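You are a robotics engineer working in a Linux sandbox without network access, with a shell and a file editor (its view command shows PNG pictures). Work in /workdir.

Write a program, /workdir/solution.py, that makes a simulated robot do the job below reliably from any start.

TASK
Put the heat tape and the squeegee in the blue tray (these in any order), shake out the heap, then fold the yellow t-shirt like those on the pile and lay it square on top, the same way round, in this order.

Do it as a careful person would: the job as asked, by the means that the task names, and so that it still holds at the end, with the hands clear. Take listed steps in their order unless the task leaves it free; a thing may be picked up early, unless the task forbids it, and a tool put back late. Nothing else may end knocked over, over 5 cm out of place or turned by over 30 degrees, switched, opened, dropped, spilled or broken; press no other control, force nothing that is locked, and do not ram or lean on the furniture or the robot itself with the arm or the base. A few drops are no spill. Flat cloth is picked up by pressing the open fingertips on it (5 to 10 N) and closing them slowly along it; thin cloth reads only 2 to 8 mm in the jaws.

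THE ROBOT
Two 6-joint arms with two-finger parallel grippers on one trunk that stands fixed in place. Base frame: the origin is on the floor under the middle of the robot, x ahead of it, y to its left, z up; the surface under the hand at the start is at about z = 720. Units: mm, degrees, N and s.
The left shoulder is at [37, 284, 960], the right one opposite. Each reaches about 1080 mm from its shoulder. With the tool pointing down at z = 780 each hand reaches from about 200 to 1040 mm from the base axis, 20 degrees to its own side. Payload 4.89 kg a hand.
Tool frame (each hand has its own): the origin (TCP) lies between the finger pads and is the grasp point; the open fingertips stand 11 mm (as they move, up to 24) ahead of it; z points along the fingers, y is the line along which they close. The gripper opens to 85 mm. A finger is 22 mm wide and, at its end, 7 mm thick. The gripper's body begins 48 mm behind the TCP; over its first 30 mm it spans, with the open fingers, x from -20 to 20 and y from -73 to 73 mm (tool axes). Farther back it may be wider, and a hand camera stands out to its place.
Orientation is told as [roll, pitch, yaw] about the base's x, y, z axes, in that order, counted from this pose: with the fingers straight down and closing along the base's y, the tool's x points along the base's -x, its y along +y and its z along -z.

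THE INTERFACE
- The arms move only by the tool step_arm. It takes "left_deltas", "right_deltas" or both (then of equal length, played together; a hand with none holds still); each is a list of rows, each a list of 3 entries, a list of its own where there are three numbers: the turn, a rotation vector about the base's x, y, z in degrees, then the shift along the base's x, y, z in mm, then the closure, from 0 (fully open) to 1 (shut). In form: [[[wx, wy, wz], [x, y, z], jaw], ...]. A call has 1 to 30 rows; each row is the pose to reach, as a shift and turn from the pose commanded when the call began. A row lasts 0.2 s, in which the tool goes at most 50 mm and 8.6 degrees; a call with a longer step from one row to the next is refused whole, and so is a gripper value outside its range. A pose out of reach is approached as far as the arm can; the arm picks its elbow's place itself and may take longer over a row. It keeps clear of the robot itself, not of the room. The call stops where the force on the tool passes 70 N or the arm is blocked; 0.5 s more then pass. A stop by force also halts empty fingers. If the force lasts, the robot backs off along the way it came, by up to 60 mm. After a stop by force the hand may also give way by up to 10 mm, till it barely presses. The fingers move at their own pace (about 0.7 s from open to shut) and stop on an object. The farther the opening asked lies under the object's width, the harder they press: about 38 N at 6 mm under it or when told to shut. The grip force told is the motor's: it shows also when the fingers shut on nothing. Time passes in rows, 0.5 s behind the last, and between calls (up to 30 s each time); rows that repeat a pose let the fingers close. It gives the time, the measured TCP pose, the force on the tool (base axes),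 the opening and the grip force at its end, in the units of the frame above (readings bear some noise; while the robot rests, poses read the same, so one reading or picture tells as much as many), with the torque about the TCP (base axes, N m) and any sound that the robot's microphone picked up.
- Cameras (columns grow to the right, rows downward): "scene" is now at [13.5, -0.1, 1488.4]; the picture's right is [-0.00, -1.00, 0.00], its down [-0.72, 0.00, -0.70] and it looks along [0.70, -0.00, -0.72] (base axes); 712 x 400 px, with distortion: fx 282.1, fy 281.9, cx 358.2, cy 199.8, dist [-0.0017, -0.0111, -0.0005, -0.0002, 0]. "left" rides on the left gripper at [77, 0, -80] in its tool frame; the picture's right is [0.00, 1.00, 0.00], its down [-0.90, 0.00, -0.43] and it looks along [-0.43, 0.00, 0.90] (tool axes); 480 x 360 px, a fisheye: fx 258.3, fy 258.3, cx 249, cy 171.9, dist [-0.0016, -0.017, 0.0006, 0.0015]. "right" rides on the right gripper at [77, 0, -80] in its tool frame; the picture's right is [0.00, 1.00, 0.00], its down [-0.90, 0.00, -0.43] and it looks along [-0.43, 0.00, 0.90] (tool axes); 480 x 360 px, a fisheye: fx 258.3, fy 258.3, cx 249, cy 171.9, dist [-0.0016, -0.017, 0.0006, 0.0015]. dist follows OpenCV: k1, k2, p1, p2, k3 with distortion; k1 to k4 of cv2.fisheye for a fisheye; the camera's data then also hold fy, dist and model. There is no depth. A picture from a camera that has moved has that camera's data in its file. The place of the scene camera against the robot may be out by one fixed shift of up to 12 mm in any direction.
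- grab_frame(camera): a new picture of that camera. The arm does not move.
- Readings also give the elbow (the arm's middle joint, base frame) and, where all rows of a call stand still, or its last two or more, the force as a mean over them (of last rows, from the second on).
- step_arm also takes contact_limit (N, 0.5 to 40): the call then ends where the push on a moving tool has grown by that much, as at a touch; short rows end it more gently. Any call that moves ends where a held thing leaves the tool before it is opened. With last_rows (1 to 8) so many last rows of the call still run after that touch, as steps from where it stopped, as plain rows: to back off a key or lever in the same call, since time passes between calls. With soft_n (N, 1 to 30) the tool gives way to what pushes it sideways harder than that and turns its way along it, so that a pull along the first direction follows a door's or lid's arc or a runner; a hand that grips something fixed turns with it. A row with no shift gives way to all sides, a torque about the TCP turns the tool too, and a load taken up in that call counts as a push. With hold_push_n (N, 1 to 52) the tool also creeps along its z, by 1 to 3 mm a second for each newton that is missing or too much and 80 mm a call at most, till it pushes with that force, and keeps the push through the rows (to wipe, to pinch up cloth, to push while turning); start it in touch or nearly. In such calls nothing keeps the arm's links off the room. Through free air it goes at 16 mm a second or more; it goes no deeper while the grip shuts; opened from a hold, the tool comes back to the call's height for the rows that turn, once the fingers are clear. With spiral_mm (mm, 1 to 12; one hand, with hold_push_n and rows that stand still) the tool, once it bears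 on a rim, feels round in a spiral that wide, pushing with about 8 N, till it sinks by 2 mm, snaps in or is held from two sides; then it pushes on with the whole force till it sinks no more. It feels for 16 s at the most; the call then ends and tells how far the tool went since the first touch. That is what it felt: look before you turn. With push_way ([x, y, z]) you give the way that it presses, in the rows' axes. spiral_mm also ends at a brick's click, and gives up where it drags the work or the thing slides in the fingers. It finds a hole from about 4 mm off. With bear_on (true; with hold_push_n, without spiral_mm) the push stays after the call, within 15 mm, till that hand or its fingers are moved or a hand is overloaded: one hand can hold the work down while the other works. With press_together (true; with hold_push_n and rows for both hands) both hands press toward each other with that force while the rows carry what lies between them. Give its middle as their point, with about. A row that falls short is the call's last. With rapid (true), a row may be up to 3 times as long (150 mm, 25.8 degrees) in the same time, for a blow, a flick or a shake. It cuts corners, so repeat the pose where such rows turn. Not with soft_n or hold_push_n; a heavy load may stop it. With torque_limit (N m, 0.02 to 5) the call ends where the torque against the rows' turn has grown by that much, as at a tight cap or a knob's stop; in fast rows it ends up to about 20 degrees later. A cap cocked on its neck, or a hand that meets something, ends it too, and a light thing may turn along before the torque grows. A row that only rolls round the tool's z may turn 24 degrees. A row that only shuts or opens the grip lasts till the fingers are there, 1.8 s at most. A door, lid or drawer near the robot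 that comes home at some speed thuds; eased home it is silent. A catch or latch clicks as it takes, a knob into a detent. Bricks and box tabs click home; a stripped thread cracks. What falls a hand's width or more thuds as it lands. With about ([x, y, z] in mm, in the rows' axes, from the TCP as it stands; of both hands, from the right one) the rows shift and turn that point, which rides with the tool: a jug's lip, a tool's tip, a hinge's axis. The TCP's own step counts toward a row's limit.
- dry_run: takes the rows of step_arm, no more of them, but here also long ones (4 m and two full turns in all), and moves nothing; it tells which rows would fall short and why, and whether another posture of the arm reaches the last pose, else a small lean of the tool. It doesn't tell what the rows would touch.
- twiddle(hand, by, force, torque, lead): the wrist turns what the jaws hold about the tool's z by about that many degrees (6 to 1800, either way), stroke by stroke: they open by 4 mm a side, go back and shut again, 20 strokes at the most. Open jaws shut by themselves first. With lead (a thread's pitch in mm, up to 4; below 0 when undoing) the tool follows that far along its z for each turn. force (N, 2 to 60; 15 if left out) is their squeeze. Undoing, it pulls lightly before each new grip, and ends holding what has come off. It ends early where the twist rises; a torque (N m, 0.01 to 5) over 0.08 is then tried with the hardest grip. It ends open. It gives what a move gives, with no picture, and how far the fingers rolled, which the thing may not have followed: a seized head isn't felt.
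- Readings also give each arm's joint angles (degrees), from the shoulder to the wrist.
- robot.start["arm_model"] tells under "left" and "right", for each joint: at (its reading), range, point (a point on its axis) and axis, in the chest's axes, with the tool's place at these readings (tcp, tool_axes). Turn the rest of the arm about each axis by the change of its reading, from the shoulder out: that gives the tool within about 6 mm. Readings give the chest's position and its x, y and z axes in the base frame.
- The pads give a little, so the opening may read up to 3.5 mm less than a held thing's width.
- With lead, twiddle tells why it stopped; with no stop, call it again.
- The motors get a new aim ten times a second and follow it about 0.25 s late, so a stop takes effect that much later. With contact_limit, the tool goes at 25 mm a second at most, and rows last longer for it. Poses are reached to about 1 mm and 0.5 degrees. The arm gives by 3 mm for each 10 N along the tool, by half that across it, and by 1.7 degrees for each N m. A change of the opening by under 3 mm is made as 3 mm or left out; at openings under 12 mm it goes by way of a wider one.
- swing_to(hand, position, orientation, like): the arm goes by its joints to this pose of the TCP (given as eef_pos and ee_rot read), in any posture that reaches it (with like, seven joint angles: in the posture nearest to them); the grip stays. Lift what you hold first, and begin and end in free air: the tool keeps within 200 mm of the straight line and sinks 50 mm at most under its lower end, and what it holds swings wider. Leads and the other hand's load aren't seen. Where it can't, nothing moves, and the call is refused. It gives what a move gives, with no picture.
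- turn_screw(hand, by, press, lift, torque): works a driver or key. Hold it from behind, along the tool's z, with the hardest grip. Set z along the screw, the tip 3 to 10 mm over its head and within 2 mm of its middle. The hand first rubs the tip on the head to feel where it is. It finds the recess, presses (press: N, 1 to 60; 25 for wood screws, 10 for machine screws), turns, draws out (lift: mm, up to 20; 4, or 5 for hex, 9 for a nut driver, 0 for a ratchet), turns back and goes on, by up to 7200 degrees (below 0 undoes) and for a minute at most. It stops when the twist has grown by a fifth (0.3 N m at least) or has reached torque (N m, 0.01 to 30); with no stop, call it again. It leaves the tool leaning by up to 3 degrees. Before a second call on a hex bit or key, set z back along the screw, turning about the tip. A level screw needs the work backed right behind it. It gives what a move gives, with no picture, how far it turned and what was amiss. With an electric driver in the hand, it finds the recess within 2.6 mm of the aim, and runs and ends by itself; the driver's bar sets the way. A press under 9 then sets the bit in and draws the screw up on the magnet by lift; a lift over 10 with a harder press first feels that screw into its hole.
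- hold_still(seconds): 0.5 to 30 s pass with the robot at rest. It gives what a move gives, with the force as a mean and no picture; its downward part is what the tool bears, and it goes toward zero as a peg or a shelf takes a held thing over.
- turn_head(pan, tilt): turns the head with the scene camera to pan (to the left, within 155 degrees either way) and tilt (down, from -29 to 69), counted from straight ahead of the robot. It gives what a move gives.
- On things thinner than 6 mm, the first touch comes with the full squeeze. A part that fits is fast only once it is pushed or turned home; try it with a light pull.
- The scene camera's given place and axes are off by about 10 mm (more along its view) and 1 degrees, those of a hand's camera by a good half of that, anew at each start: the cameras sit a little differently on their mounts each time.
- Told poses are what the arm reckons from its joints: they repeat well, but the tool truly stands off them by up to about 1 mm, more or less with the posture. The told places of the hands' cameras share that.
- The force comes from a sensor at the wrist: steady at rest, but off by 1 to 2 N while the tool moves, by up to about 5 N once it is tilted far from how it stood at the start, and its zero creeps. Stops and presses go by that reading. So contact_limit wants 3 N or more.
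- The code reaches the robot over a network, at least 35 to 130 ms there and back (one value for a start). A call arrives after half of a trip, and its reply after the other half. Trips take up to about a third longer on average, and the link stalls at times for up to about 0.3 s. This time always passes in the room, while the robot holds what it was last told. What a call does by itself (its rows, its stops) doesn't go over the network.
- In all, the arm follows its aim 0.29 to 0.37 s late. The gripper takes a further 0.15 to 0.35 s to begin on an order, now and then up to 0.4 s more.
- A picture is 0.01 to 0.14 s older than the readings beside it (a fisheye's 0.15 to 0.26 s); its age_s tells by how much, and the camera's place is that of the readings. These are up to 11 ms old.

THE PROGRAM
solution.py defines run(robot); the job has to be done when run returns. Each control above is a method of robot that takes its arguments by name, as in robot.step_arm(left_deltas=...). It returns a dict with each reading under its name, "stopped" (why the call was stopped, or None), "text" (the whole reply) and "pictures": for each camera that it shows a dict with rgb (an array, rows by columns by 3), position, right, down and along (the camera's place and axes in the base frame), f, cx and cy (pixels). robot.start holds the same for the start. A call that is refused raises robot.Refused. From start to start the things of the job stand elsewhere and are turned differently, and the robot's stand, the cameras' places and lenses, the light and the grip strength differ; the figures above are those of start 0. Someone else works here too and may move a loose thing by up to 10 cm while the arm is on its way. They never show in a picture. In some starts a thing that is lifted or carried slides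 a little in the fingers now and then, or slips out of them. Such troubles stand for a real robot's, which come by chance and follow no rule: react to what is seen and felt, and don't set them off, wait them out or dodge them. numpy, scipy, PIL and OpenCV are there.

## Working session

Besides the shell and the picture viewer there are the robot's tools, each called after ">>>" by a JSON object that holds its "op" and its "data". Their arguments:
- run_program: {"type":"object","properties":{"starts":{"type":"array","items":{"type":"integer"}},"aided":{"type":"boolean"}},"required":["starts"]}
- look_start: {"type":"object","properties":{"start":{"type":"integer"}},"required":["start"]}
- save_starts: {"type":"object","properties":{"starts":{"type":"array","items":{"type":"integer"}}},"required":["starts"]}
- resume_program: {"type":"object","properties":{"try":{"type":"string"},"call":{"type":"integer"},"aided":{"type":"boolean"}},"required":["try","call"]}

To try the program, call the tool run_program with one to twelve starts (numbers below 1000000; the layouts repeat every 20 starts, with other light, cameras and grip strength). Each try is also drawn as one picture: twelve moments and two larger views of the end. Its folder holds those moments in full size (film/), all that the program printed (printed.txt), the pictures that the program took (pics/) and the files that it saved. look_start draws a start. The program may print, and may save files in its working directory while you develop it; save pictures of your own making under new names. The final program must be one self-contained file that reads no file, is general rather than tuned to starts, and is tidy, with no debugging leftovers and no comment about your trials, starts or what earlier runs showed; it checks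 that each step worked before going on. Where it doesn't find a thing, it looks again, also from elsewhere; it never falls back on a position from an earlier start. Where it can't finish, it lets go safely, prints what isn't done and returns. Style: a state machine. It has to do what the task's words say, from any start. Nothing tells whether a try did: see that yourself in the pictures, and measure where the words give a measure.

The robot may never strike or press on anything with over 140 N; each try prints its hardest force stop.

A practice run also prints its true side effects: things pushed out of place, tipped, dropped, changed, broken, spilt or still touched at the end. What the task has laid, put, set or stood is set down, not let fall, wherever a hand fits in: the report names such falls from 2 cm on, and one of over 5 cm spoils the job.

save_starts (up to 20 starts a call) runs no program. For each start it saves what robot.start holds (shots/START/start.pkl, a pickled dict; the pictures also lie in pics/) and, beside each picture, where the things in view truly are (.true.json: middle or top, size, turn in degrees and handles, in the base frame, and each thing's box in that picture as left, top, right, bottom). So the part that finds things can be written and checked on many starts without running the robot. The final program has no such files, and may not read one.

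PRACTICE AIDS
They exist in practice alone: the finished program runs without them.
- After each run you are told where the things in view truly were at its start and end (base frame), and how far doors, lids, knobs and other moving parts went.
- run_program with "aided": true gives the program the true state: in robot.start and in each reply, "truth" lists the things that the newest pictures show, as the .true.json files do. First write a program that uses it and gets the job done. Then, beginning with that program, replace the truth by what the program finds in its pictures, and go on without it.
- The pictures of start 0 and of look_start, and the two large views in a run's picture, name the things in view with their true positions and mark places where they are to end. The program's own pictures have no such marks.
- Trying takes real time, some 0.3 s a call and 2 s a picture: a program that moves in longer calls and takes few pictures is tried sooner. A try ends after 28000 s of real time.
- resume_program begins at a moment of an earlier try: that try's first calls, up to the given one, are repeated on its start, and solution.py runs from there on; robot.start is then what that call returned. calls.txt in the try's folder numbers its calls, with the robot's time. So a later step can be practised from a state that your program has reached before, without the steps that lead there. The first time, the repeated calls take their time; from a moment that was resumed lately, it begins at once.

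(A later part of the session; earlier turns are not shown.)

View /workdir/tmp/a.png

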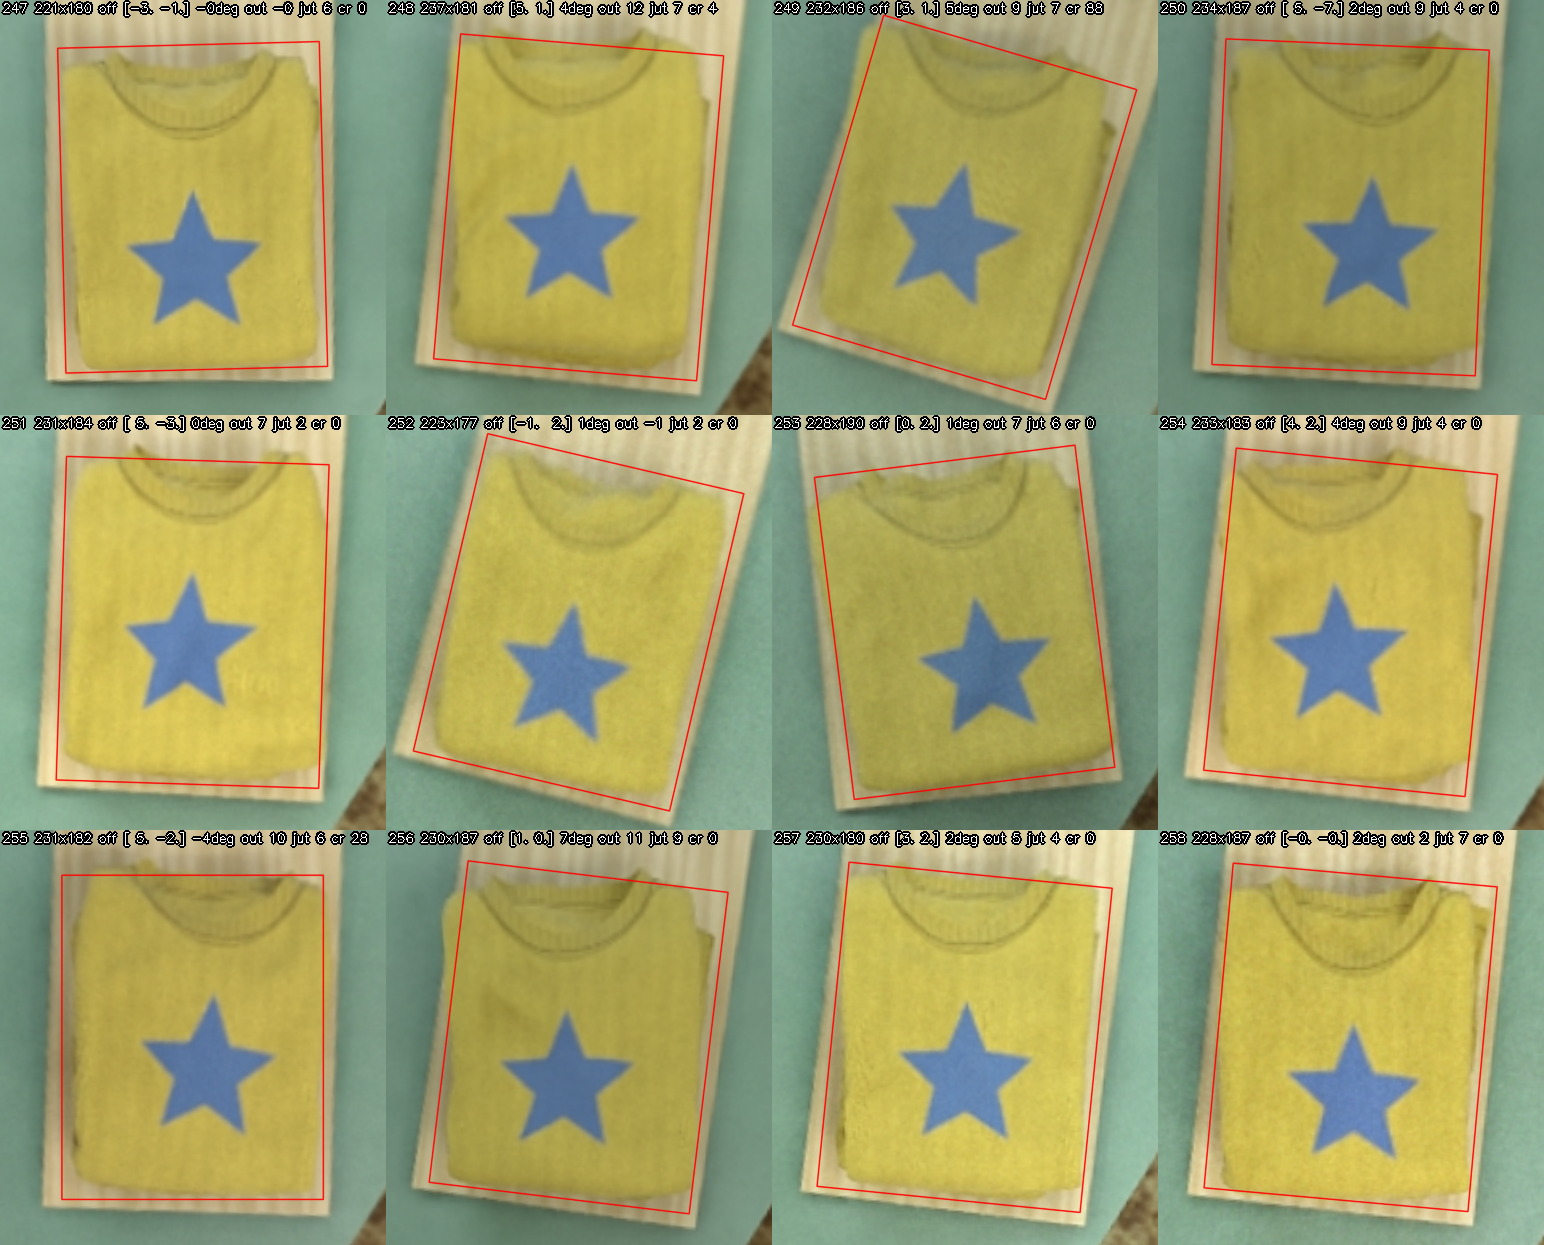

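```bash
cd /workdir; grep -n "    def \|^def \|^class " src/c_job.py | sed -n 1,90p; sed -n '/def fold_half/,/def recover/p' src/c_job.py
```

```text
25:def edge_grip(edge, inward, yaw, bite):
30:def corner_grip(hand, points, corner):
36:def grip_pose(grip, surface):
41:def edge_near(points, spot, inward):
50:def corner_near(points, spot):
55:def finger_room(thing, spot, yaw, tray, *solids):
62:def lay_frames(end, span, drop, facing, surface, surplus, leans):
73:class Job:
93:    def __init__(self, robot):
103:    def time_left(self):
106:    def work(self):
120:    def look_from(self, hand, pose):
124:    def survey(self, y=0.0):
129:    def lookouts(self):
138:    def locate(self, thing):
151:    def cloth_in(self, pictures):
160:    def see_shirt(self):
167:    def see_pile(self, z):
181:    def see_print(self):
195:    def touch_down(self, z):
201:    def pick(self, thing, spot, yaw):
211:    def check_grasp(self, thing):
215:    def carry(self, thing, spot, yaw):
223:    def release(self, thing):
228:    def make_room(self, squeegee, tray, tape):
230:        def room(spot):
246:    def check_hold(self, hands):
251:    def pinch(self, grips, then=(), surface=TABLE):
258:        def raised(height):
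261:        def pressed(height):
280:    def let_go(self, hands):
285:    def shake(self, hands):
290:    def trail(self, holder, shake):
294:        def both(holder_y, holder_z, free_y):
309:    def take_tail(self, holder):
318:    def stretch(self, centre, slack, taut):
327:    def lay(self, frames):
338:    def spread(self, drop):
347:    def turn_over(self, grips, targets, height):
362:    def stand_clear(self):
386:    def calibrate(self):
411:    def stow(self):
439:    def place_in(tray, thing, box):
444:    def map_table(self):
462:    def inspect(self):
491:    def for_hand(self, hand, point):
495:    def top_holds(self):
500:    def take_heap(self):
515:    def shake_and_pass(self):
526:    def shake_by_corner(self):
544:    def lay_by_ends(self):
552:    def lay_by_top(self):
565:    def lay_by_hem(self):
582:    def cuff(self, body, side):
588:    def fold_side(self):
606:    def fold_half(self):
620:    def stack(self):
640:    def smooth(self):
652:    def check_stack(self):
671:    def take_off(self):
686:    def recover(self):
699:def run(robot):
    def fold_half(self):
        """Folds the hem over to the collar."""
        box, bite = box_round(self.shirt.points), self.HEM_BITE
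        body = self.body._replace(collar=box.centre, facing=box.facing)
        top, hem = body.measure(self.shirt.points)[0].min(), body.hem(self.shirt.points)
        grips = {hand: edge_grip(body.place(hem, 65 * side), box.facing + 180, box.facing - 90 * side, bite)
                 for hand, side in SIDE.items()}
        self.turn_over(grips, {hand: body.place(top + down + bite.depth, out) for hand, (down, out) in self.HEM_AT.items()}, 26)
        box, jut = box_round(self.see_shirt().points), sticking_out(self.shirt.points)
        neat = abs(box.long - self.pile.long) < 22 and abs(box.wide - self.pile.wide) < 22 and jut < 11
        if not neat and self.time_left > TIME_TO_REDO:
            raise Setback(f"the folded shirt measures {box.long:.0f} by {box.wide:.0f} mm and juts out by {jut:.0f} mm")
        return self.stack

    def stack(self):
        """Lifts the folded shirt by its fold and lays it on the pile, which turns its print up."""
        self.pile = self.see_pile(self.star[2] - 8)[0]
        box, bite, pile = box_round(self.shirt.points), self.PACKET_BITE, self.pile
        grips = {}
        for hand, side in SIDE.items():
            spot = box.centre + box.long / 2 * way(box.facing) + side * self.PACKET_SPAN / 2 * way(box.facing + 90)
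            edge = edge_near(self.shirt.points, spot, box.facing + 180)
            grips[hand] = edge_grip(edge, box.facing + 180, box.facing - 90 * side, bite)
        drop = box.long - bite.depth
        centre = box.centre + 20 * way(box.facing)
        lifts = self.pinch(grips, [bar(at(centre, z), self.PACKET_SPAN, box.facing) for z in (TABLE + drop, PILE_TOP + drop + 35)])
        self.arms.move(*(Leg(frame, 150) for frame in lifts))
        self.check_hold(HANDS)
        self.resume = self.check_stack
        self.fold = pile.centre - (box.long / 2 - 6) * way(pile.facing)
        end = at(self.fold + bite.depth * way(pile.facing), PILE_TOP + 38)
        self.lay(lay_frames(end, self.PACKET_SPAN, drop, pile.facing, PILE_TOP, 40, (40, 22)))
        return self.smooth

    def smooth(self):
        """Strokes the top of the shirt lightly toward its fold, which draws out the slack that the fingers have left."""
        arms, facing = self.arms, self.pile.facing
        frames = [bar(at(self.fold + 18 * way(facing), PILE_TOP + height), self.PACKET_SPAN, facing) for height in (100, 45, 4)]
        nods = arms.nods_for(frames, empty=True)
        above, close, pressed = (nodded(frame, nods) for frame in frames)
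        arms.move(*arms.route(above), Leg(close), SETTLE)
        arms.move(Leg(pressed, 25), contact_limit=3.0)
        arms.move(Leg(arms.shifted(HANDS, at(-9 * way(facing), 0)), 20), SETTLE)
        arms.move(Leg(arms.shifted(HANDS, (0, 0, 90)), 120))
        return self.check_stack

    def check_stack(self):
        """Checks that the shirt lies smooth on the pile, with its print in the middle and nothing sticking out."""
        cloth = self.cloth_in(self.survey(self.middle))
        on_table = cloth and cloth.points[:, 1].mean() > self.middle - HALF_ROOM
        star = self.see_print()
        box, points, view = self.see_pile(PILE_TOP + 14)
        overhang, covered = outside(self.pile, points).max(), star is None or star[2] > self.star[2] + 6
        if on_table or (not covered and overhang < 25):
            self.resume = self.inspect
            return self.inspect
        place = self.pile._replace(centre=self.pile.centre + (12 - PILE_PRINT) * way(self.pile.facing), long=52, wide=36)
        centred = covered and star is not None and outside(place, star[:2]) < 0 and overhang < 16
        square = len(points) * view.cell ** 2 > 0.875 * box.long * box.wide and sticking_out(points) < 11
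        if centred and square and creased_area(view, box) < 110:
            self.to_do.clear()
            return None
        self.to_do = ["laying the t-shirt smooth and square on the pile"]
        return self.take_off if self.time_left > TIME_TO_REDO else None

    def take_off(self):
        """Lifts a badly laid shirt off the pile, by the part that hangs over if there is one, to begin again."""
        points = self.see_pile(PILE_TOP)[1]
        over = points[outside(self.pile, points) > 30]
        spot, surface = self.pile.centre, PILE_TOP + 14
        if len(over) > 2000:
            spot = over[length(over - over.mean(0)).argmin()]
            self.arms.move(Leg({"right": Pose.with_tips(at(spot, PILE_TOP + 60), 0.0, width=45.0)}), SETTLE)
            surface = self.touch_down(TABLE - 4)
        self.pinch({"right": Grip(spot, spot, 90.0, 0.0, 45.0, 0.0)}, surface=surface)
        self.arms.move(Leg(self.arms.shifted(["right"], (0, 0, 380)), 150))
        self.check_hold(["right"])
        self.resume = self.inspect
        return self.shake_and_pass

    def recover(self):
```

```bash
cd /workdir/dev; cat story.py; cat fin.py; cat skew.py; ls ../runs/025_start254 ../runs/025_start254/film; ls ../runs/025_start254/pics | tail -24
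```

```text
from fin import *
# usage: story.py RUN starts -> the shirt at each survey
ims=[]
for s in sys.argv[2].split(','):
    d=f'/workdir/runs/{sys.argv[1]}_start{s}'; r=files(d,'right')
    pos=[np.array(json.load(open(f[:-4]+'.json'))['position']) for f in r]
    idx=[i for i in range(12,len(r)-1) if pos[i][2]>1080 and pos[i+1][2]>1150 and pos[i][0]>pos[i+1][0]+100 and pos[i][1]>-150]
    for i in idx[2:-1]:
        ims.append(draw(TopView([pic(f) for f in r[i:i+2]],TABLE+4,(660,30),(300,290),3.2),text=f'{s} {r[i][-13:-10]}'))
sheet(ims,min(len(ims),10),'/workdir/tmp/a.png')
# tools for runs of the final build (no log.txt): the calibration is replayed from the pictures
import lib
from lib import *
from functools import lru_cache
ZERO = {k: np.zeros(6) for k in ('scene', 'left', 'right')}
def files(d, cam): return sorted(glob.glob(f'{d}/pics/*_{cam}.png'))[1:]
@lru_cache(None)
def calib(d):
    lib.errors = lambda d: ZERO
    try:
        r, l = files(d, 'right'), files(d, 'left')
        view = TopView([pic(f) for f in r[:2]], PILE_TOP)
        guess = at(min(view.stars(), key=lambda star: view.table[length(view.xy - star) < 170].mean()), PILE_TOP)
        S = []
        for hand, f in [('right', f) for f in r[2:8]] + [('left', f) for f in l[:2]]:
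            p = pic(f)
            for star in TopView([p], PILE_TOP, guess[:2], (100, 100), 0.5).stars()[:1]: S.append((hand, p, at(star, PILE_TOP)))
        e = Eyes(None); star, miss = e.calibrate(S, guess)
        return {**ZERO, **e.error}, star, miss, len(S)
    finally:
        lib.errors = lambda d: calib(d)[0]
lib.errors = lambda d: calib(d)[0]
from fin import *
import pickle
rows=[]
for d in sorted(d for run in sys.argv[1].split(',') for d in glob.glob(f'/workdir/runs/{run}_start*')):
    if d.endswith('023_start226'): continue
    _,star,miss,n=calib(d); r=files(d,'right')
    pos=[np.array(json.load(open(f[:-4]+'.json'))['position']) for f in r]
    def cloth(i):
        v=TopView([pic(f) for f in r[i:i+2]],TABLE+4,(660,30),(320,260),1.0); return v.xy[blobs(grown(grown(v.yellowness>0.2,3),-3),9000)[0]]
    def box_of(p,z,c):
        v=TopView([p],z,c,(280,260),1.0); pts=v.xy[blobs(grown(grown(v.yellow,-3),3),15000)[0]]; return box_round(pts),pts,v
    def axis(P,xs):
        m=[(P[np.abs(P[:,0]-x)<2,1].max()+P[np.abs(P[:,0]-x)<2,1].min())/2 for x in xs]; return np.degrees(np.polyfit(xs,m,1)[0]),np.mean(m)
    def edge(P,ys): return -np.degrees(np.polyfit(ys,[P[np.abs(P[:,1]-y)<2,0].max() for y in ys],1)[0])
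    for i in range(30,len(r)):
        if abs(pos[i][2]-star[2]-420)<6 and abs(pos[i-1][2]-star[2]-380)<6 and abs(pos[i-2][2]-star[2]-380)<6:
            pile=box_of(pic(r[i-5]),star[2]-8,star[:2])[0]
            last=pic(r[i]); box,pts,v=box_of(last,785,star[:2])
            v=TopView([last],796,star[:2],(90,90),0.4); m=blobs(v.blue,3000)[0]; P=v.xy[m]; o=P-P.mean(0); z=o[:,0]+1j*o[:,1]
            ang=wrap(np.degrees(np.angle((z**5).sum()))/5-pile.facing,0,72); side=offset_in(pile,P.mean(0))[1]
            K,S,F=cloth(i-7),cloth(i-9),cloth(i-13); body=Body.of(F); x0=S[:,0].min(); kb,sb=box_round(K),box_round(S)
            a1,m1=axis(S,x0+np.arange(50,220,8)); a2,m2=axis(S,x0+np.arange(230,420,8))
            ys=np.arange(-65,66,5)
            f=dict(turn=ang,side=side,collar=side+140*np.radians(ang),jut=sticking_out(pts),body=body.facing,across=body.across-90,strip=sb.facing,a1=a1,a2=a2,hem=edge(S,S[S[:,0]>x0+400,1].mean()+ys),
                   packet=kb.facing,fold=edge(K,K[K[:,0]>K[:,0].max()-30,1].mean()+ys),offc=body.measure(np.array([x0+60,axis(S,x0+np.arange(50,71,4))[1]]))[1],offf=body.measure(kb.centre+100*way(kb.facing))[1])
            rows.append(f); print(d[-3:],' '.join(f'{k} {x:.1f}' for k,x in f.items()))
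pickle.dump(rows,open('/workdir/tmp/skew.pkl','wb'))
../runs/025_start254:
calls.txt
film
film.png
pics
printed.txt
solution.py

../runs/025_start254/film:
00_0s.png
01_23s.png
02_49s.png
03_81s.png
04_104s.png
05_132s.png
06_170s.png
07_223s.png
08_279s.png
09_373s.png
10_467s.png
11_557s.png
271_right.json
271_right.png
273_right.json
273_right.png
283_right.json
283_right.png
285_right.json
285_right.png
295_right.json
295_right.png
297_right.json
297_right.png
300_right.json
300_right.png
319_right.json
319_right.png
321_right.json
321_right.png
323_right.json
323_right.png
325_right.json
325_right.png
327_right.json
327_right.png
```

```bash
cd /workdir; sed -n 1,118p src/c_job.py; sed -n 160,194p src/c_job.py; sed -n 246,284p src/c_job.py; sed -n 327,360p src/c_job.py
```

```text
# ---------------------------------------------------------------- the job

BOARD, TRAY_RIM, PILE_TOP = 729.0, 759.0, 771.0
PILE_PRINT = 45.0  # from the middle of a folded shirt to its print
HALF_ROOM = 278.0  # half the width of table that the outspread shirt needs
CLEARANCE = 16.0  # how much wider than a thing the jaws open for it
TIME_ALLOWED, TIME_TO_REDO, TIME_TO_FOLD = 2000.0, 600.0, 250.0
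# Hand, yaw, sideways lean and offset from the pile's print of the views that calibrate the hand cameras.
STAR_VIEWS = (("right", 0, 0, (30, 180, 350)), ("right", 0, 0, (30, -200, 350)), ("right", 160, 0, (30, 0, 130)),
              ("right", 90, 20, (30, 0, 130)), ("right", 90, -25, (30, 0, 130)), ("right", 0, 0, (30, 0, 100)),
              ("left", 0, -30, (30, 100, 380)), ("left", 0, -35, (30, 0, 130)))

Thing = namedtuple("Thing", "name find z reach width slot")
Thing.__doc__ = "How a thing is found, how high and how far from its middle it shows, its width in the jaws, its tray slot."
TRAY = Thing("tray", find_tray, TRAY_RIM - 2, 130.0, None, None)
TAPE = Thing("heat tape", find_tape, 750.0, 70.0, 54.0, 33.0)
SQUEEGEE = Thing("squeegee", find_squeegee, 745.0, 70.0, 36.0, -38.0)
SQUEEGEE_BY_ENDS = SQUEEGEE._replace(width=70.0)

Bite = namedtuple("Bite", "opening depth meet thickness")
Bite.__doc__ = "A pinch across an edge: how far in from it the inner finger stands, and where the fingers meet."
Grip = namedtuple("Grip", "start meet axis yaw opening thickness")


def edge_grip(edge, inward, yaw, bite):
    return Grip(edge + (bite.depth - bite.opening / 2) * way(inward), edge + bite.meet * way(inward), inward,
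                wrap(inward - 90, yaw, 180), bite.opening, bite.thickness)


def corner_grip(hand, points, corner):
    inward = heading(points[length(points - corner) < 45].mean(0) - corner)
    spot = corner + 20 * way(inward)
    return Grip(spot, spot, inward + 90, wrap(inward, -90 * SIDE[hand], 180), 45.0, 0.0)


def grip_pose(grip, surface):
    slope = np.degrees(np.arctan2(grip.thickness, grip.opening))
    return Pose.with_tips(at(grip.start, surface + grip.thickness / 2), grip.yaw, slope * way(grip.axis), grip.opening)


def edge_near(points, spot, inward):
    """The outermost point of the cloth on the line through spot that runs along the heading inward."""
    along, aside = (points - spot) @ way(inward), (points - spot) @ way(inward + 90)
    near = (np.abs(aside) < 6) & (np.abs(along) < 70)
    if not near.any():
        raise Setback("the cloth's edge is not where it was expected")
    return spot + along[near].min() * way(inward)


def corner_near(points, spot):
    """The point of the cloth's edge that stands out most round spot."""
    return points[length(points - (spot + 0.3 * (spot - points.mean(0)))).argmin()]


def finger_room(thing, spot, yaw, tray, *solids):
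    """How far the fingers, open round a thing at spot, would stay from the walls of the tray and from other things."""
    fingers = np.array([spot + side * ((thing.width + CLEARANCE) / 2 + 10) * way(yaw + 90) + along * way(yaw)
                        for side in (1, -1) for along in range(-10, 11, 5)])
    return min(np.abs(outside(tray, fingers)).min(), *(outside(box, fingers).min() for box in solids)) - 13


def lay_frames(end, span, drop, facing, surface, surplus, leans):
    """The poses by which two hands lay down cloth that hangs drop below them, drawing it against the heading facing.

    They start surplus farther off than the cloth is long and finish on both sides of end, going from one lean to the other.
    """
    path = ((drop + surplus, surface + drop + 25), (drop + surplus - 20, surface + drop - 15),
            (drop + surplus / 3 - 40, surface + drop - 40), (60, end[2] + 25), (0, end[2]))
    return [bar(at(end[:2] + to_go * way(facing), z), span, facing, lean * way(facing))
            for (to_go, z), lean in zip(path, np.linspace(*leans, len(path)))]


class Job:
    """A state machine: each state does one step, checks it and returns the next state.

    calibrate -> stow (once for each thing) -> map_table -> inspect
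    inspect -> take_heap -> shake_and_pass -> lay_by_ends -> inspect
    inspect -> shake_by_corner -> lay_by_ends -> inspect
    inspect -> lay_by_top or lay_by_hem -> inspect
    inspect -> fold_side (twice) -> fold_half -> stack -> smooth -> check_stack
    check_stack -> the end, or take_off -> shake_and_pass
    any setback -> recover
    """

    CORNER_BITE = Bite(36.0, 26.0, 14.0, 3.0)
    FLAP_BITE = Bite(34.0, 25.0, 25.0, 3.0)
    HEM_BITE = Bite(45.0, 36.0, 18.0, 7.0)
    PACKET_BITE = Bite(60.0, 48.0, 22.0, 15.0)
    PACKET_SPAN = 125.0
    FOLD_AT = (91.0, 82.0)  # how far from the shirt's middle its sides are folded, at the collar and at the hem
    HEM_AT = {"left": (17.5, 68.0), "right": (10.5, -62.0)}  # where the hem is laid so that both halves hang in line

    def __init__(self, robot):
        self.arms, self.eyes, self.matcher = Arms(robot), Eyes(robot), Matcher()
        self.to_do = ["stowing the heat tape and the squeegee", "folding the t-shirt and laying it on the pile"]
        self.resume = self.calibrate
        self.setbacks = 0
        self.star = self.pile = self.clear = self.middle = self.near = None
        self.shirt = self.lie = self.face_up = self.body = self.holder = self.fold = None
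        self.lays, self.sides_to_fold = [], []

    @property
    def time_left(self):
        return TIME_ALLOWED - self.arms.reading["time_s"]

    def work(self):
        state = self.calibrate
        while state and self.time_left > 0 and self.setbacks < 8:
            try:
                state = state()
            except (Setback, ValueError, IndexError) as setback:  # the latter two: a shape that cannot be measured
                print(f"Setback: {setback}.")
                self.setbacks += 1
                state = self.recover
        self.stand_clear()
        print("Not done: " + "; ".join(self.to_do) + "." if self.to_do else "Done.")

    # ------------------------------------------------------------ looking
    def see_shirt(self):
        for aside in (-30, -200, 150):
            self.shirt = self.cloth_in(self.survey(self.middle + aside))
            if self.shirt:
                return self.shirt
        raise Setback("the shirt is not in view")

    def see_pile(self, z):
        """The box round the pile, the points that it covers and the view of it, at the height z."""
        for _ in range(3):
            view = TopView([self.look_from("right", Pose(self.star + (52, 0, 340)))], z, self.star[:2], (280, 260), 1.0)
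            parts = blobs(grown(grown(view.yellow, -3), 3), 15000)
            if not parts:
                break
            box = box_round(view.xy[parts[0]])
            shift = box.centre - PILE_PRINT * way(box.facing) - self.star[:2]
            self.star = self.star + at(shift, 0)
            if length(shift) < 30:
                return box, view.xy[parts[0]], view
        raise Setback("the pile is not in view")

    def see_print(self):
        """Where the print on top of the pile is, from two views of it; None if it does not show."""
        sightings = []
        for aside in (100, -100):
            picture = self.look_from("right", Pose(self.star + (30, aside, 300)))
            stars = TopView([picture], PILE_TOP, self.star[:2], (130, 130), 1.0).stars()
            if not stars:
                return None
            sightings.append((picture["position"], at(stars[0], PILE_TOP) - picture["position"]))
        (first, ray), (second, other) = sightings
        return first + ray * np.linalg.lstsq(np.array([ray, -other]).T, second - first, rcond=None)[0][0]

    # ------------------------------------------------------------ handling rigid things

    def check_hold(self, hands):
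        for hand in hands:
            if not self.arms.holds(hand):
                raise Setback(f"the {hand} hand holds no cloth")

    def pinch(self, grips, then=(), surface=TABLE):
        """Presses the open fingertips on the cloth and closes them slowly along it.

        The hands nod so that they can also go through the poses then. Returns these poses with the same nods.
        """
        arms = self.arms

        def raised(height):
            return {hand: grip_pose(grip, surface + height) for hand, grip in grips.items()}

        def pressed(height):
            return {hand: pose.shifted((0, 0, 11 * np.sin(np.radians(abs(nods[hand])))))
                    for hand, pose in nodded(raised(height), nods).items()}

        nods = arms.nods_for([raised(75), raised(0), *then], empty=True)
        arms.move(*arms.route(pressed(75)), Leg(pressed(22)), SETTLE)
        rest = {hand: arms.force(hand)[2] for hand in grips}
        arms.move(Leg(pressed(6)), Leg(pressed(-1), rows=2), Leg({}))
        for _ in range(3):
            excess = {hand: arms.force(hand)[2] - rest[hand] - 7.5 for hand in grips}
            if max(map(abs, excess.values())) < 3.5:
                break
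            arms.move(Leg({hand: arms.pose[hand].shifted((0, 0, np.clip(0.3 * excess[hand], -3, 12))) for hand in grips}), SETTLE)
        shut = {hand: Pose.with_tips(arms.pose[hand].tip + at(grip.meet - grip.start, 0), grip.yaw, arms.pose[hand].lean)
                for hand, grip in grips.items()}
        arms.move(Leg(shut, rows=max(grip.opening for grip in grips.values()) / 7, ramp=True), Leg({}))
        self.check_hold(grips)
        return [nodded(frame, nods) for frame in then]

    def let_go(self, hands):
        opened = self.arms.shifted(hands, width=35.0)
        back, up = retreat(opened)
        self.arms.move(Leg(opened), SETTLE, Leg(back, 150), Leg(up))

    def lay(self, frames):
        """Takes the hanging cloth to the first poses, lets it come to rest, draws it through the others and lets go."""
        nods = self.arms.nods_for(frames + retreat(frames[-1]))
        first, *rest = (nodded(frame, nods) for frame in frames)
        self.arms.move(Leg(first, 160), Leg({}, rows=3))
        self.check_hold(HANDS)
        self.arms.move(*(Leg(frame, 180) for frame in rest))
        self.check_hold(HANDS)
        self.let_go(HANDS)
        self.setbacks = 0

    def spread(self, drop):
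        """Stretches the shirt between the hands, shakes it and lays it down toward the robot; drop is how far it hangs."""
        chord = length(self.arms.pose["left"].tip - self.arms.pose["right"].tip)
        span = self.stretch(at((520, self.middle), 1170), max(chord - 20, 200), 535)
        self.shake(HANDS)
        end = at((self.near + 90, self.middle + max(span / 2 - 225, 0)), TABLE + 18)
        lean = np.interp(drop, (300, 380), (15, 35))
        self.lay(lay_frames(end, span, drop, 0, TABLE, 90, (lean, lean)))

    def turn_over(self, grips, targets, height):
        """Pinches a flap with both hands, carries it over in an arc and sets it down."""
        back = way(heading(sum(grips[hand].meet - targets[hand] for hand in HANDS)))
        arc = []
        for part in np.linspace(0, 1, 9)[1:]:
            arc.append({})
            for hand, grip in grips.items():
                chord = at(targets[hand] - grip.meet, height)
                tip = at(grip.meet, TABLE + 0.38 * length(chord) * np.sin(np.pi * part)) + chord * (1 - np.cos(np.pi * part)) / 2
                arc[-1][hand] = Pose.with_tips(tip, grip.yaw, 35 * part * back)
        arc = self.pinch(grips, arc + retreat(arc[-1]))[:len(arc)]
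        self.arms.move(*(Leg(frame, 170) for frame in arc))
        self.check_hold(HANDS)
        self.let_go(HANDS)
```

```bash
cd /workdir; cat src/a_core.py; tail -42 runs/025_start254/calls.txt | cut -c1-150
```

```text
"""Put the tape and the squeegee in the tray, shake out the t-shirt, fold it and lay it on the pile.

Lengths are in mm, angles in degrees and forces in N, in the robot's base frame.
"""
from collections import namedtuple
from contextlib import suppress
from itertools import product, takewhile

import cv2
import numpy as np
from scipy.optimize import least_squares, minimize
from scipy.spatial.distance import cdist
from scipy.spatial.transform import Rotation
from scipy.stats import theilslopes

HANDS = ("left", "right")
SIDE = {"left": 1, "right": -1}
OTHER = {"left": "right", "right": "left"}
TABLE = 720.0
OPEN = 85.0
NODS = (0, 8, -8, 16, -16, 24, -24, 32, -32)

Leg = namedtuple("Leg", "poses speed rows ramp", defaults=(240.0, 1, False))
SETTLE = Leg({}, rows=2)


class Setback(Exception):
    """A step did not work; the robot has to let go, look again and go on from what it sees."""


# ---------------------------------------------------------------- geometry

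def way(angle):
    return np.array([np.cos(np.radians(angle)), np.sin(np.radians(angle))])


def heading(vector):
    return float(np.degrees(np.arctan2(vector[1], vector[0])))


def length(vector):
    return np.linalg.norm(vector, axis=-1)


def wrap(angle, centre=0.0, period=360.0):
    return (angle - centre + period / 2) % period - period / 2 + centre


def at(xy, z):
    return np.array([xy[0], xy[1], z], float)


def tilt(lean):
    return Rotation.from_rotvec([lean[1], -lean[0], 0.0], degrees=True)


def tip_reach(width):
    """How far the fingertips stand ahead of the TCP at this opening."""
    return 11.0 + 0.93 * (np.sqrt(57.15 ** 2 - (width / 2 - 4.9) ** 2) - 43.0)


class Pose(namedtuple("Pose", "pos yaw lean width", defaults=(0.0, (0.0, 0.0), OPEN))):
    """A hand whose camera looks along the heading yaw and whose jaws close across it.

    The fingers point down, and along the horizontal vector lean by as many degrees as it is long.
    """

    @classmethod
    def with_tips(cls, tip, yaw, lean=(0.0, 0.0), width=0.0):
        return cls(tip - tilt(lean).apply([0.0, 0.0, -tip_reach(width)]), yaw, lean, width)

    @property
    def rot(self):
        return tilt(self.lean) * Rotation.from_euler("z", self.yaw, degrees=True)

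    @property
    def pointing(self):
        return tilt(self.lean).apply([0.0, 0.0, -1.0])

    @property
    def tip(self):
        return self.pos + self.pointing * tip_reach(self.width)

    def nodded(self, angle):
        """The same fingertips with the hand leaned along its heading, which keeps both of them level."""
        return Pose.with_tips(self.tip, self.yaw, self.lean + angle * way(self.yaw), self.width)

    def shifted(self, shift):
        return self._replace(pos=self.pos + shift)

    def toward(self, goal, part):
        return Pose(*(np.add(old, part * np.subtract(new, old)) for old, new in zip(self, goal)))


PARK = {hand: Pose(np.array([450.0, 450.0 * side, 1050.0]), -90.0 * side) for hand, side in SIDE.items()}


def bar(centre, span, facing=0.0, lean=(0.0, 0.0)):
    """Both hands shut, side by side across the heading facing, with their cameras outward."""
    return {hand: Pose.with_tips(centre + at(side * span / 2 * way(facing + 90), 0), facing - 90 * side, lean)
            for hand, side in SIDE.items()}


def nodded(frame, nods):
    return {hand: pose.nodded(nods[hand]) for hand, pose in frame.items()}


def retreat(frame):
    """The poses by which open hands leave cloth that they have laid down: back along the fingers, then up."""
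    back = {hand: pose.shifted((0, 0, 8) - 38 * pose.pointing)._replace(width=35.0) for hand, pose in frame.items()}
    return [back, {hand: pose.shifted((0, 0, 50))._replace(lean=np.multiply(pose.lean, 0.7)) for hand, pose in back.items()}]


# ---------------------------------------------------------------- arms

def arm_shape(hand, pose):
    """Balls (x, y, z, radius) that cover the arm in this pose, and the reach it has to spare."""
    side, up = SIDE[hand], np.array([0.0, 0.0, 1.0])
    camera, jaws, fingers = pose.rot.apply([[-1.0, 0, 0], [0, 1.0, 0], [0, 0, -1.0]])
    shoulder, flange = np.array([60.0, 420.0 * side, 960.0]), pose.pos - 241.7 * fingers
    swing = heading(flange - shoulder) + side * np.degrees(np.arcsin(133.3 / max(length((flange - shoulder)[:2]), 134.0)))
    out, inward = at(way(swing), 0), at(way(swing - 90 * side), 0)
    link = np.cross(fingers, -side * inward)
    link /= length(link)
    wrist = flange - 99.7 * link
    far, high = (wrist - shoulder) @ out, wrist[2] - shoulder[2]
    spare = 817.0 - np.hypot(far, high)
    chord = 817.0 - max(spare, 0.1)
    rise = np.arctan2(high, far) + np.arccos((425.0 ** 2 + chord ** 2 - 392.2 ** 2) / (850.0 * chord))
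    elbow = shoulder + 425.0 * (np.cos(rise) * out + np.sin(rise) * up)
    palm, spread = pose.pos - 60 * fingers, jaws * (8 + pose.width / 2)
    limbs = [(elbow, elbow + 150 * inward, 60), (elbow, wrist - 126 * inward, 40), (wrist - 148 * inward, wrist, 42),
             (wrist - 20 * link, flange, 42), (flange - 20 * fingers, pose.pos - 95 * fingers, 42),
             (palm - spread, palm + spread, 23), (palm, pose.pos + 12 * fingers, 12 + pose.width / 4),
             (pose.pos - 100 * fingers + 60 * camera, pose.pos - 95 * fingers + 80 * camera, 24)]
    return np.vstack([np.linspace([*a, r], [*b, r], 2 + int(length(b - a) / 25)) for a, b, r in limbs]), spare


def arm_gap(left, right):
    return (cdist(left[:, :3], right[:, :3]) - left[:, 3:] - right[:, 3]).min()


class Arms:
    """Moves the hands through absolute poses and keeps track of the poses last commanded."""

    def __init__(self, robot):
        self.robot = robot
        self.reading = robot.start
        self.pose = {hand: self.measured(hand, Pose(None)) for hand in HANDS}

    def measured(self, hand, near):
        rot = Rotation.from_euler("xyz", self.reading[hand + "_ee_rot"], degrees=True)
        fingers = rot.apply([0.0, 0.0, -1.0])
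        lean = np.degrees(np.arctan2(length(fingers[:2]), -fingers[2])) * way(heading(fingers))
        yaw = heading((tilt(lean).inv() * rot).apply([1.0, 0.0, 0.0]))
        return Pose(np.array(self.reading[hand + "_eef_pos"], float), wrap(yaw, near.yaw), lean, near.width)

    def force(self, hand):
        return np.array(self.reading[hand + "_force"], float)

    def opening(self, hand):
        return self.reading[hand + "_gripper_width"]

    def holds(self, hand):
        return self.opening(hand) > self.pose[hand].width + 1.5

    def shifted(self, hands, shift=(0, 0, 0), width=None):
        """The present poses, shifted and with another opening."""
        poses = {hand: self.pose[hand].shifted(shift) for hand in hands}
        return poses if width is None else {hand: pose._replace(width=width) for hand, pose in poses.items()}

    def move(self, *legs, **options):
        """Plays the legs. Returns whether a contact_limit ended them; any other stop is a setback."""
        rows = self.rows_for(legs, 3 if options.get("rapid") else 1)
        while rows:
            count = len(list(takewhile(lambda row: all(abs(pose.yaw - self.pose[hand].yaw) < 165 for hand, pose in row.items()),
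                                       rows[:30])))
            stopped, rows = self.play(rows[:count], options), rows[count:]
            if stopped and "contact_limit" in options and "left the tool" not in stopped:
                return True
            if stopped:
                raise Setback(f"the arms were stopped: {stopped}")
        return False

    def route(self, goal, speed=240.0):
        """Legs to the goal poses: both hands at once or, where the arms would meet on the way, one after the other."""
        def gap(legs):
            return min(arm_gap(*(arm_shape(hand, row.get(hand, self.pose[hand]))[0] for hand in HANDS))
                       for row in self.rows_for(legs, 1))

        firsts = [[]] + [[Leg({hand: pose}, speed)] for hand, pose in goal.items()]
        firsts += [[Leg({hand: PARK[hand]}, speed), Leg({OTHER[hand]: goal[OTHER[hand]]}, speed)]
                   for hand in HANDS if len(goal) == 2]
        return max((first + [Leg(goal, speed)] for first in firsts), key=lambda legs: min(gap(legs), 20.0))

    def separate(self):
        """Steps the upper hand away while the arms stand in each other's way."""
        hand = max(HANDS, key=lambda hand: self.pose[hand].pos[2])
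        other = arm_shape(OTHER[hand], self.pose[OTHER[hand]])[0]

        def gap(pose):
            return arm_gap(arm_shape(hand, pose)[0], other)

        for _ in range(3):
            if gap(self.pose[hand]) > 30:
                break
            steps = sorted(map(self.pose[hand].shifted, product((-50, 0, 50), (-50, 0, 50), (0, 50))), key=gap, reverse=True)
            for pose in steps[:6]:
                if self.can_follow([Leg({hand: pose})]):
                    self.move(Leg({hand: pose}))
                    break

    def nods_for(self, frames, empty=False):
        """The least nod of each hand with which the arms get through these poses; empty hands may come by a detour."""
        def options(hand):
            for nod in NODS if hand in frames[0] else NODS[:1]:
                balls, spare = zip(*(arm_shape(hand, frame.get(hand, self.pose[hand]).nodded(nod)) for frame in frames))
                if min(spare) > 8:
                    yield nod, balls

        ranked = []
        for (left, left_balls), (right, right_balls) in product(*map(options, HANDS)):
            gap = min(map(arm_gap, left_balls, right_balls))
            if gap > 5:
                ranked.append((left ** 2 + right ** 2 + 100 * max(0.0, 25 - gap), left, right))
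        for _, *pair in sorted(ranked)[:25]:
            nods = dict(zip(HANDS, pair))
            first, *rest = (nodded(frame, nods) for frame in frames)
            if self.can_follow((self.route(first) if empty else [Leg(first)]) + [Leg(frame) for frame in rest]):
                return nods
        raise Setback("the arms have no room for the next move")

    def can_follow(self, legs):
        rows = self.rows_for(legs, 1)
        rows = [rows[index] for index in np.unique(np.linspace(0, len(rows) - 1, 30).round().astype(int))]
        try:
            return "fall short" not in self.robot.dry_run(**self.deltas(rows))["text"]
        except self.robot.Refused:
            return False

    def rows_for(self, legs, haste):
        now = {hand: self.pose[hand] for hand in HANDS if any(hand in leg.poses for leg in legs)}
        rows = []
        for leg in legs:
            goal, count = {**now, **leg.poses}, leg.rows
            for hand, old in now.items():
                nod = length(np.subtract(goal[hand].lean, old.lean))
                turn = np.hypot(nod, abs(goal[hand].yaw - old.yaw) + 0.5 * nod * bool(goal[hand].yaw != old.yaw))
                count = max(count, length(goal[hand].pos - old.pos) / (0.2 * leg.speed), turn / (8.4 * haste))
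                if not leg.ramp:
                    now[hand] = old._replace(width=goal[hand].width)
            count = int(np.ceil(count))
            rows += [{hand: old.toward(goal[hand], step / count) for hand, old in now.items()} for step in range(1, count + 1)]
            now = goal
        return rows

    def deltas(self, rows):
        return {hand + "_deltas": [[(row[hand].rot * self.pose[hand].rot.inv()).as_rotvec(degrees=True).tolist(),
                                    (row[hand].pos - self.pose[hand].pos).tolist(),
                                    float(np.clip(1 - row[hand].width / OPEN, 0, 1))] for row in rows]
                for hand in rows[0]}

    def play(self, rows, options):
        """Plays the rows in one call. Returns why the hands did not get to their end, or None."""
        try:
            self.reading = self.robot.step_arm(**self.deltas(rows), **options)
        except self.robot.Refused as refusal:
            raise Setback(f"a move was refused: {refusal}") from refusal
        stopped = self.reading["stopped"] or ("a pose is out of reach" if "out of reach" in self.reading["text"] else None)
        for hand, goal in rows[-1].items():
            self.pose[hand] = self.measured(hand, goal) if stopped else goal
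        return stopped

252 489.9 s step_arm
253 489.9 s grab_frame
254 491.7 s step_arm
255 491.8 s grab_frame
256 494.1 s step_arm
257 494.2 s grab_frame
258 494.5 s dry_run
259 498.5 s step_arm
260 500.1 s step_arm
261 501.4 s step_arm
262 502.8 s step_arm
263 512.6 s step_arm
264 515.4 s step_arm
265 515.5 s dry_run
266 519.9 s step_arm
267 522.7 s step_arm
268 525.5 s step_arm
269 525.6 s dry_run
270 527.6 s step_arm
271 530.3 s step_arm
272 532.1 s step_arm
273 533.6 s step_arm
274 536.9 s step_arm
275 536.9 s grab_frame
276 538.7 s step_arm
277 538.8 s grab_frame
278 540.9 s step_arm
279 541.0 s grab_frame
280 542.8 s step_arm
281 542.9 s grab_frame
282 544.5 s step_arm
283 544.6 s grab_frame
284 546.4 s step_arm
285 547.7 s step_arm
286 548.6 s step_arm
287 549.6 s step_arm
288 550.5 s step_arm
289 553.5 s step_arm
290 554.5 s step_arm
291 555.4 s step_arm
292 556.4 s step_arm
293 557.3 s step_arm
```

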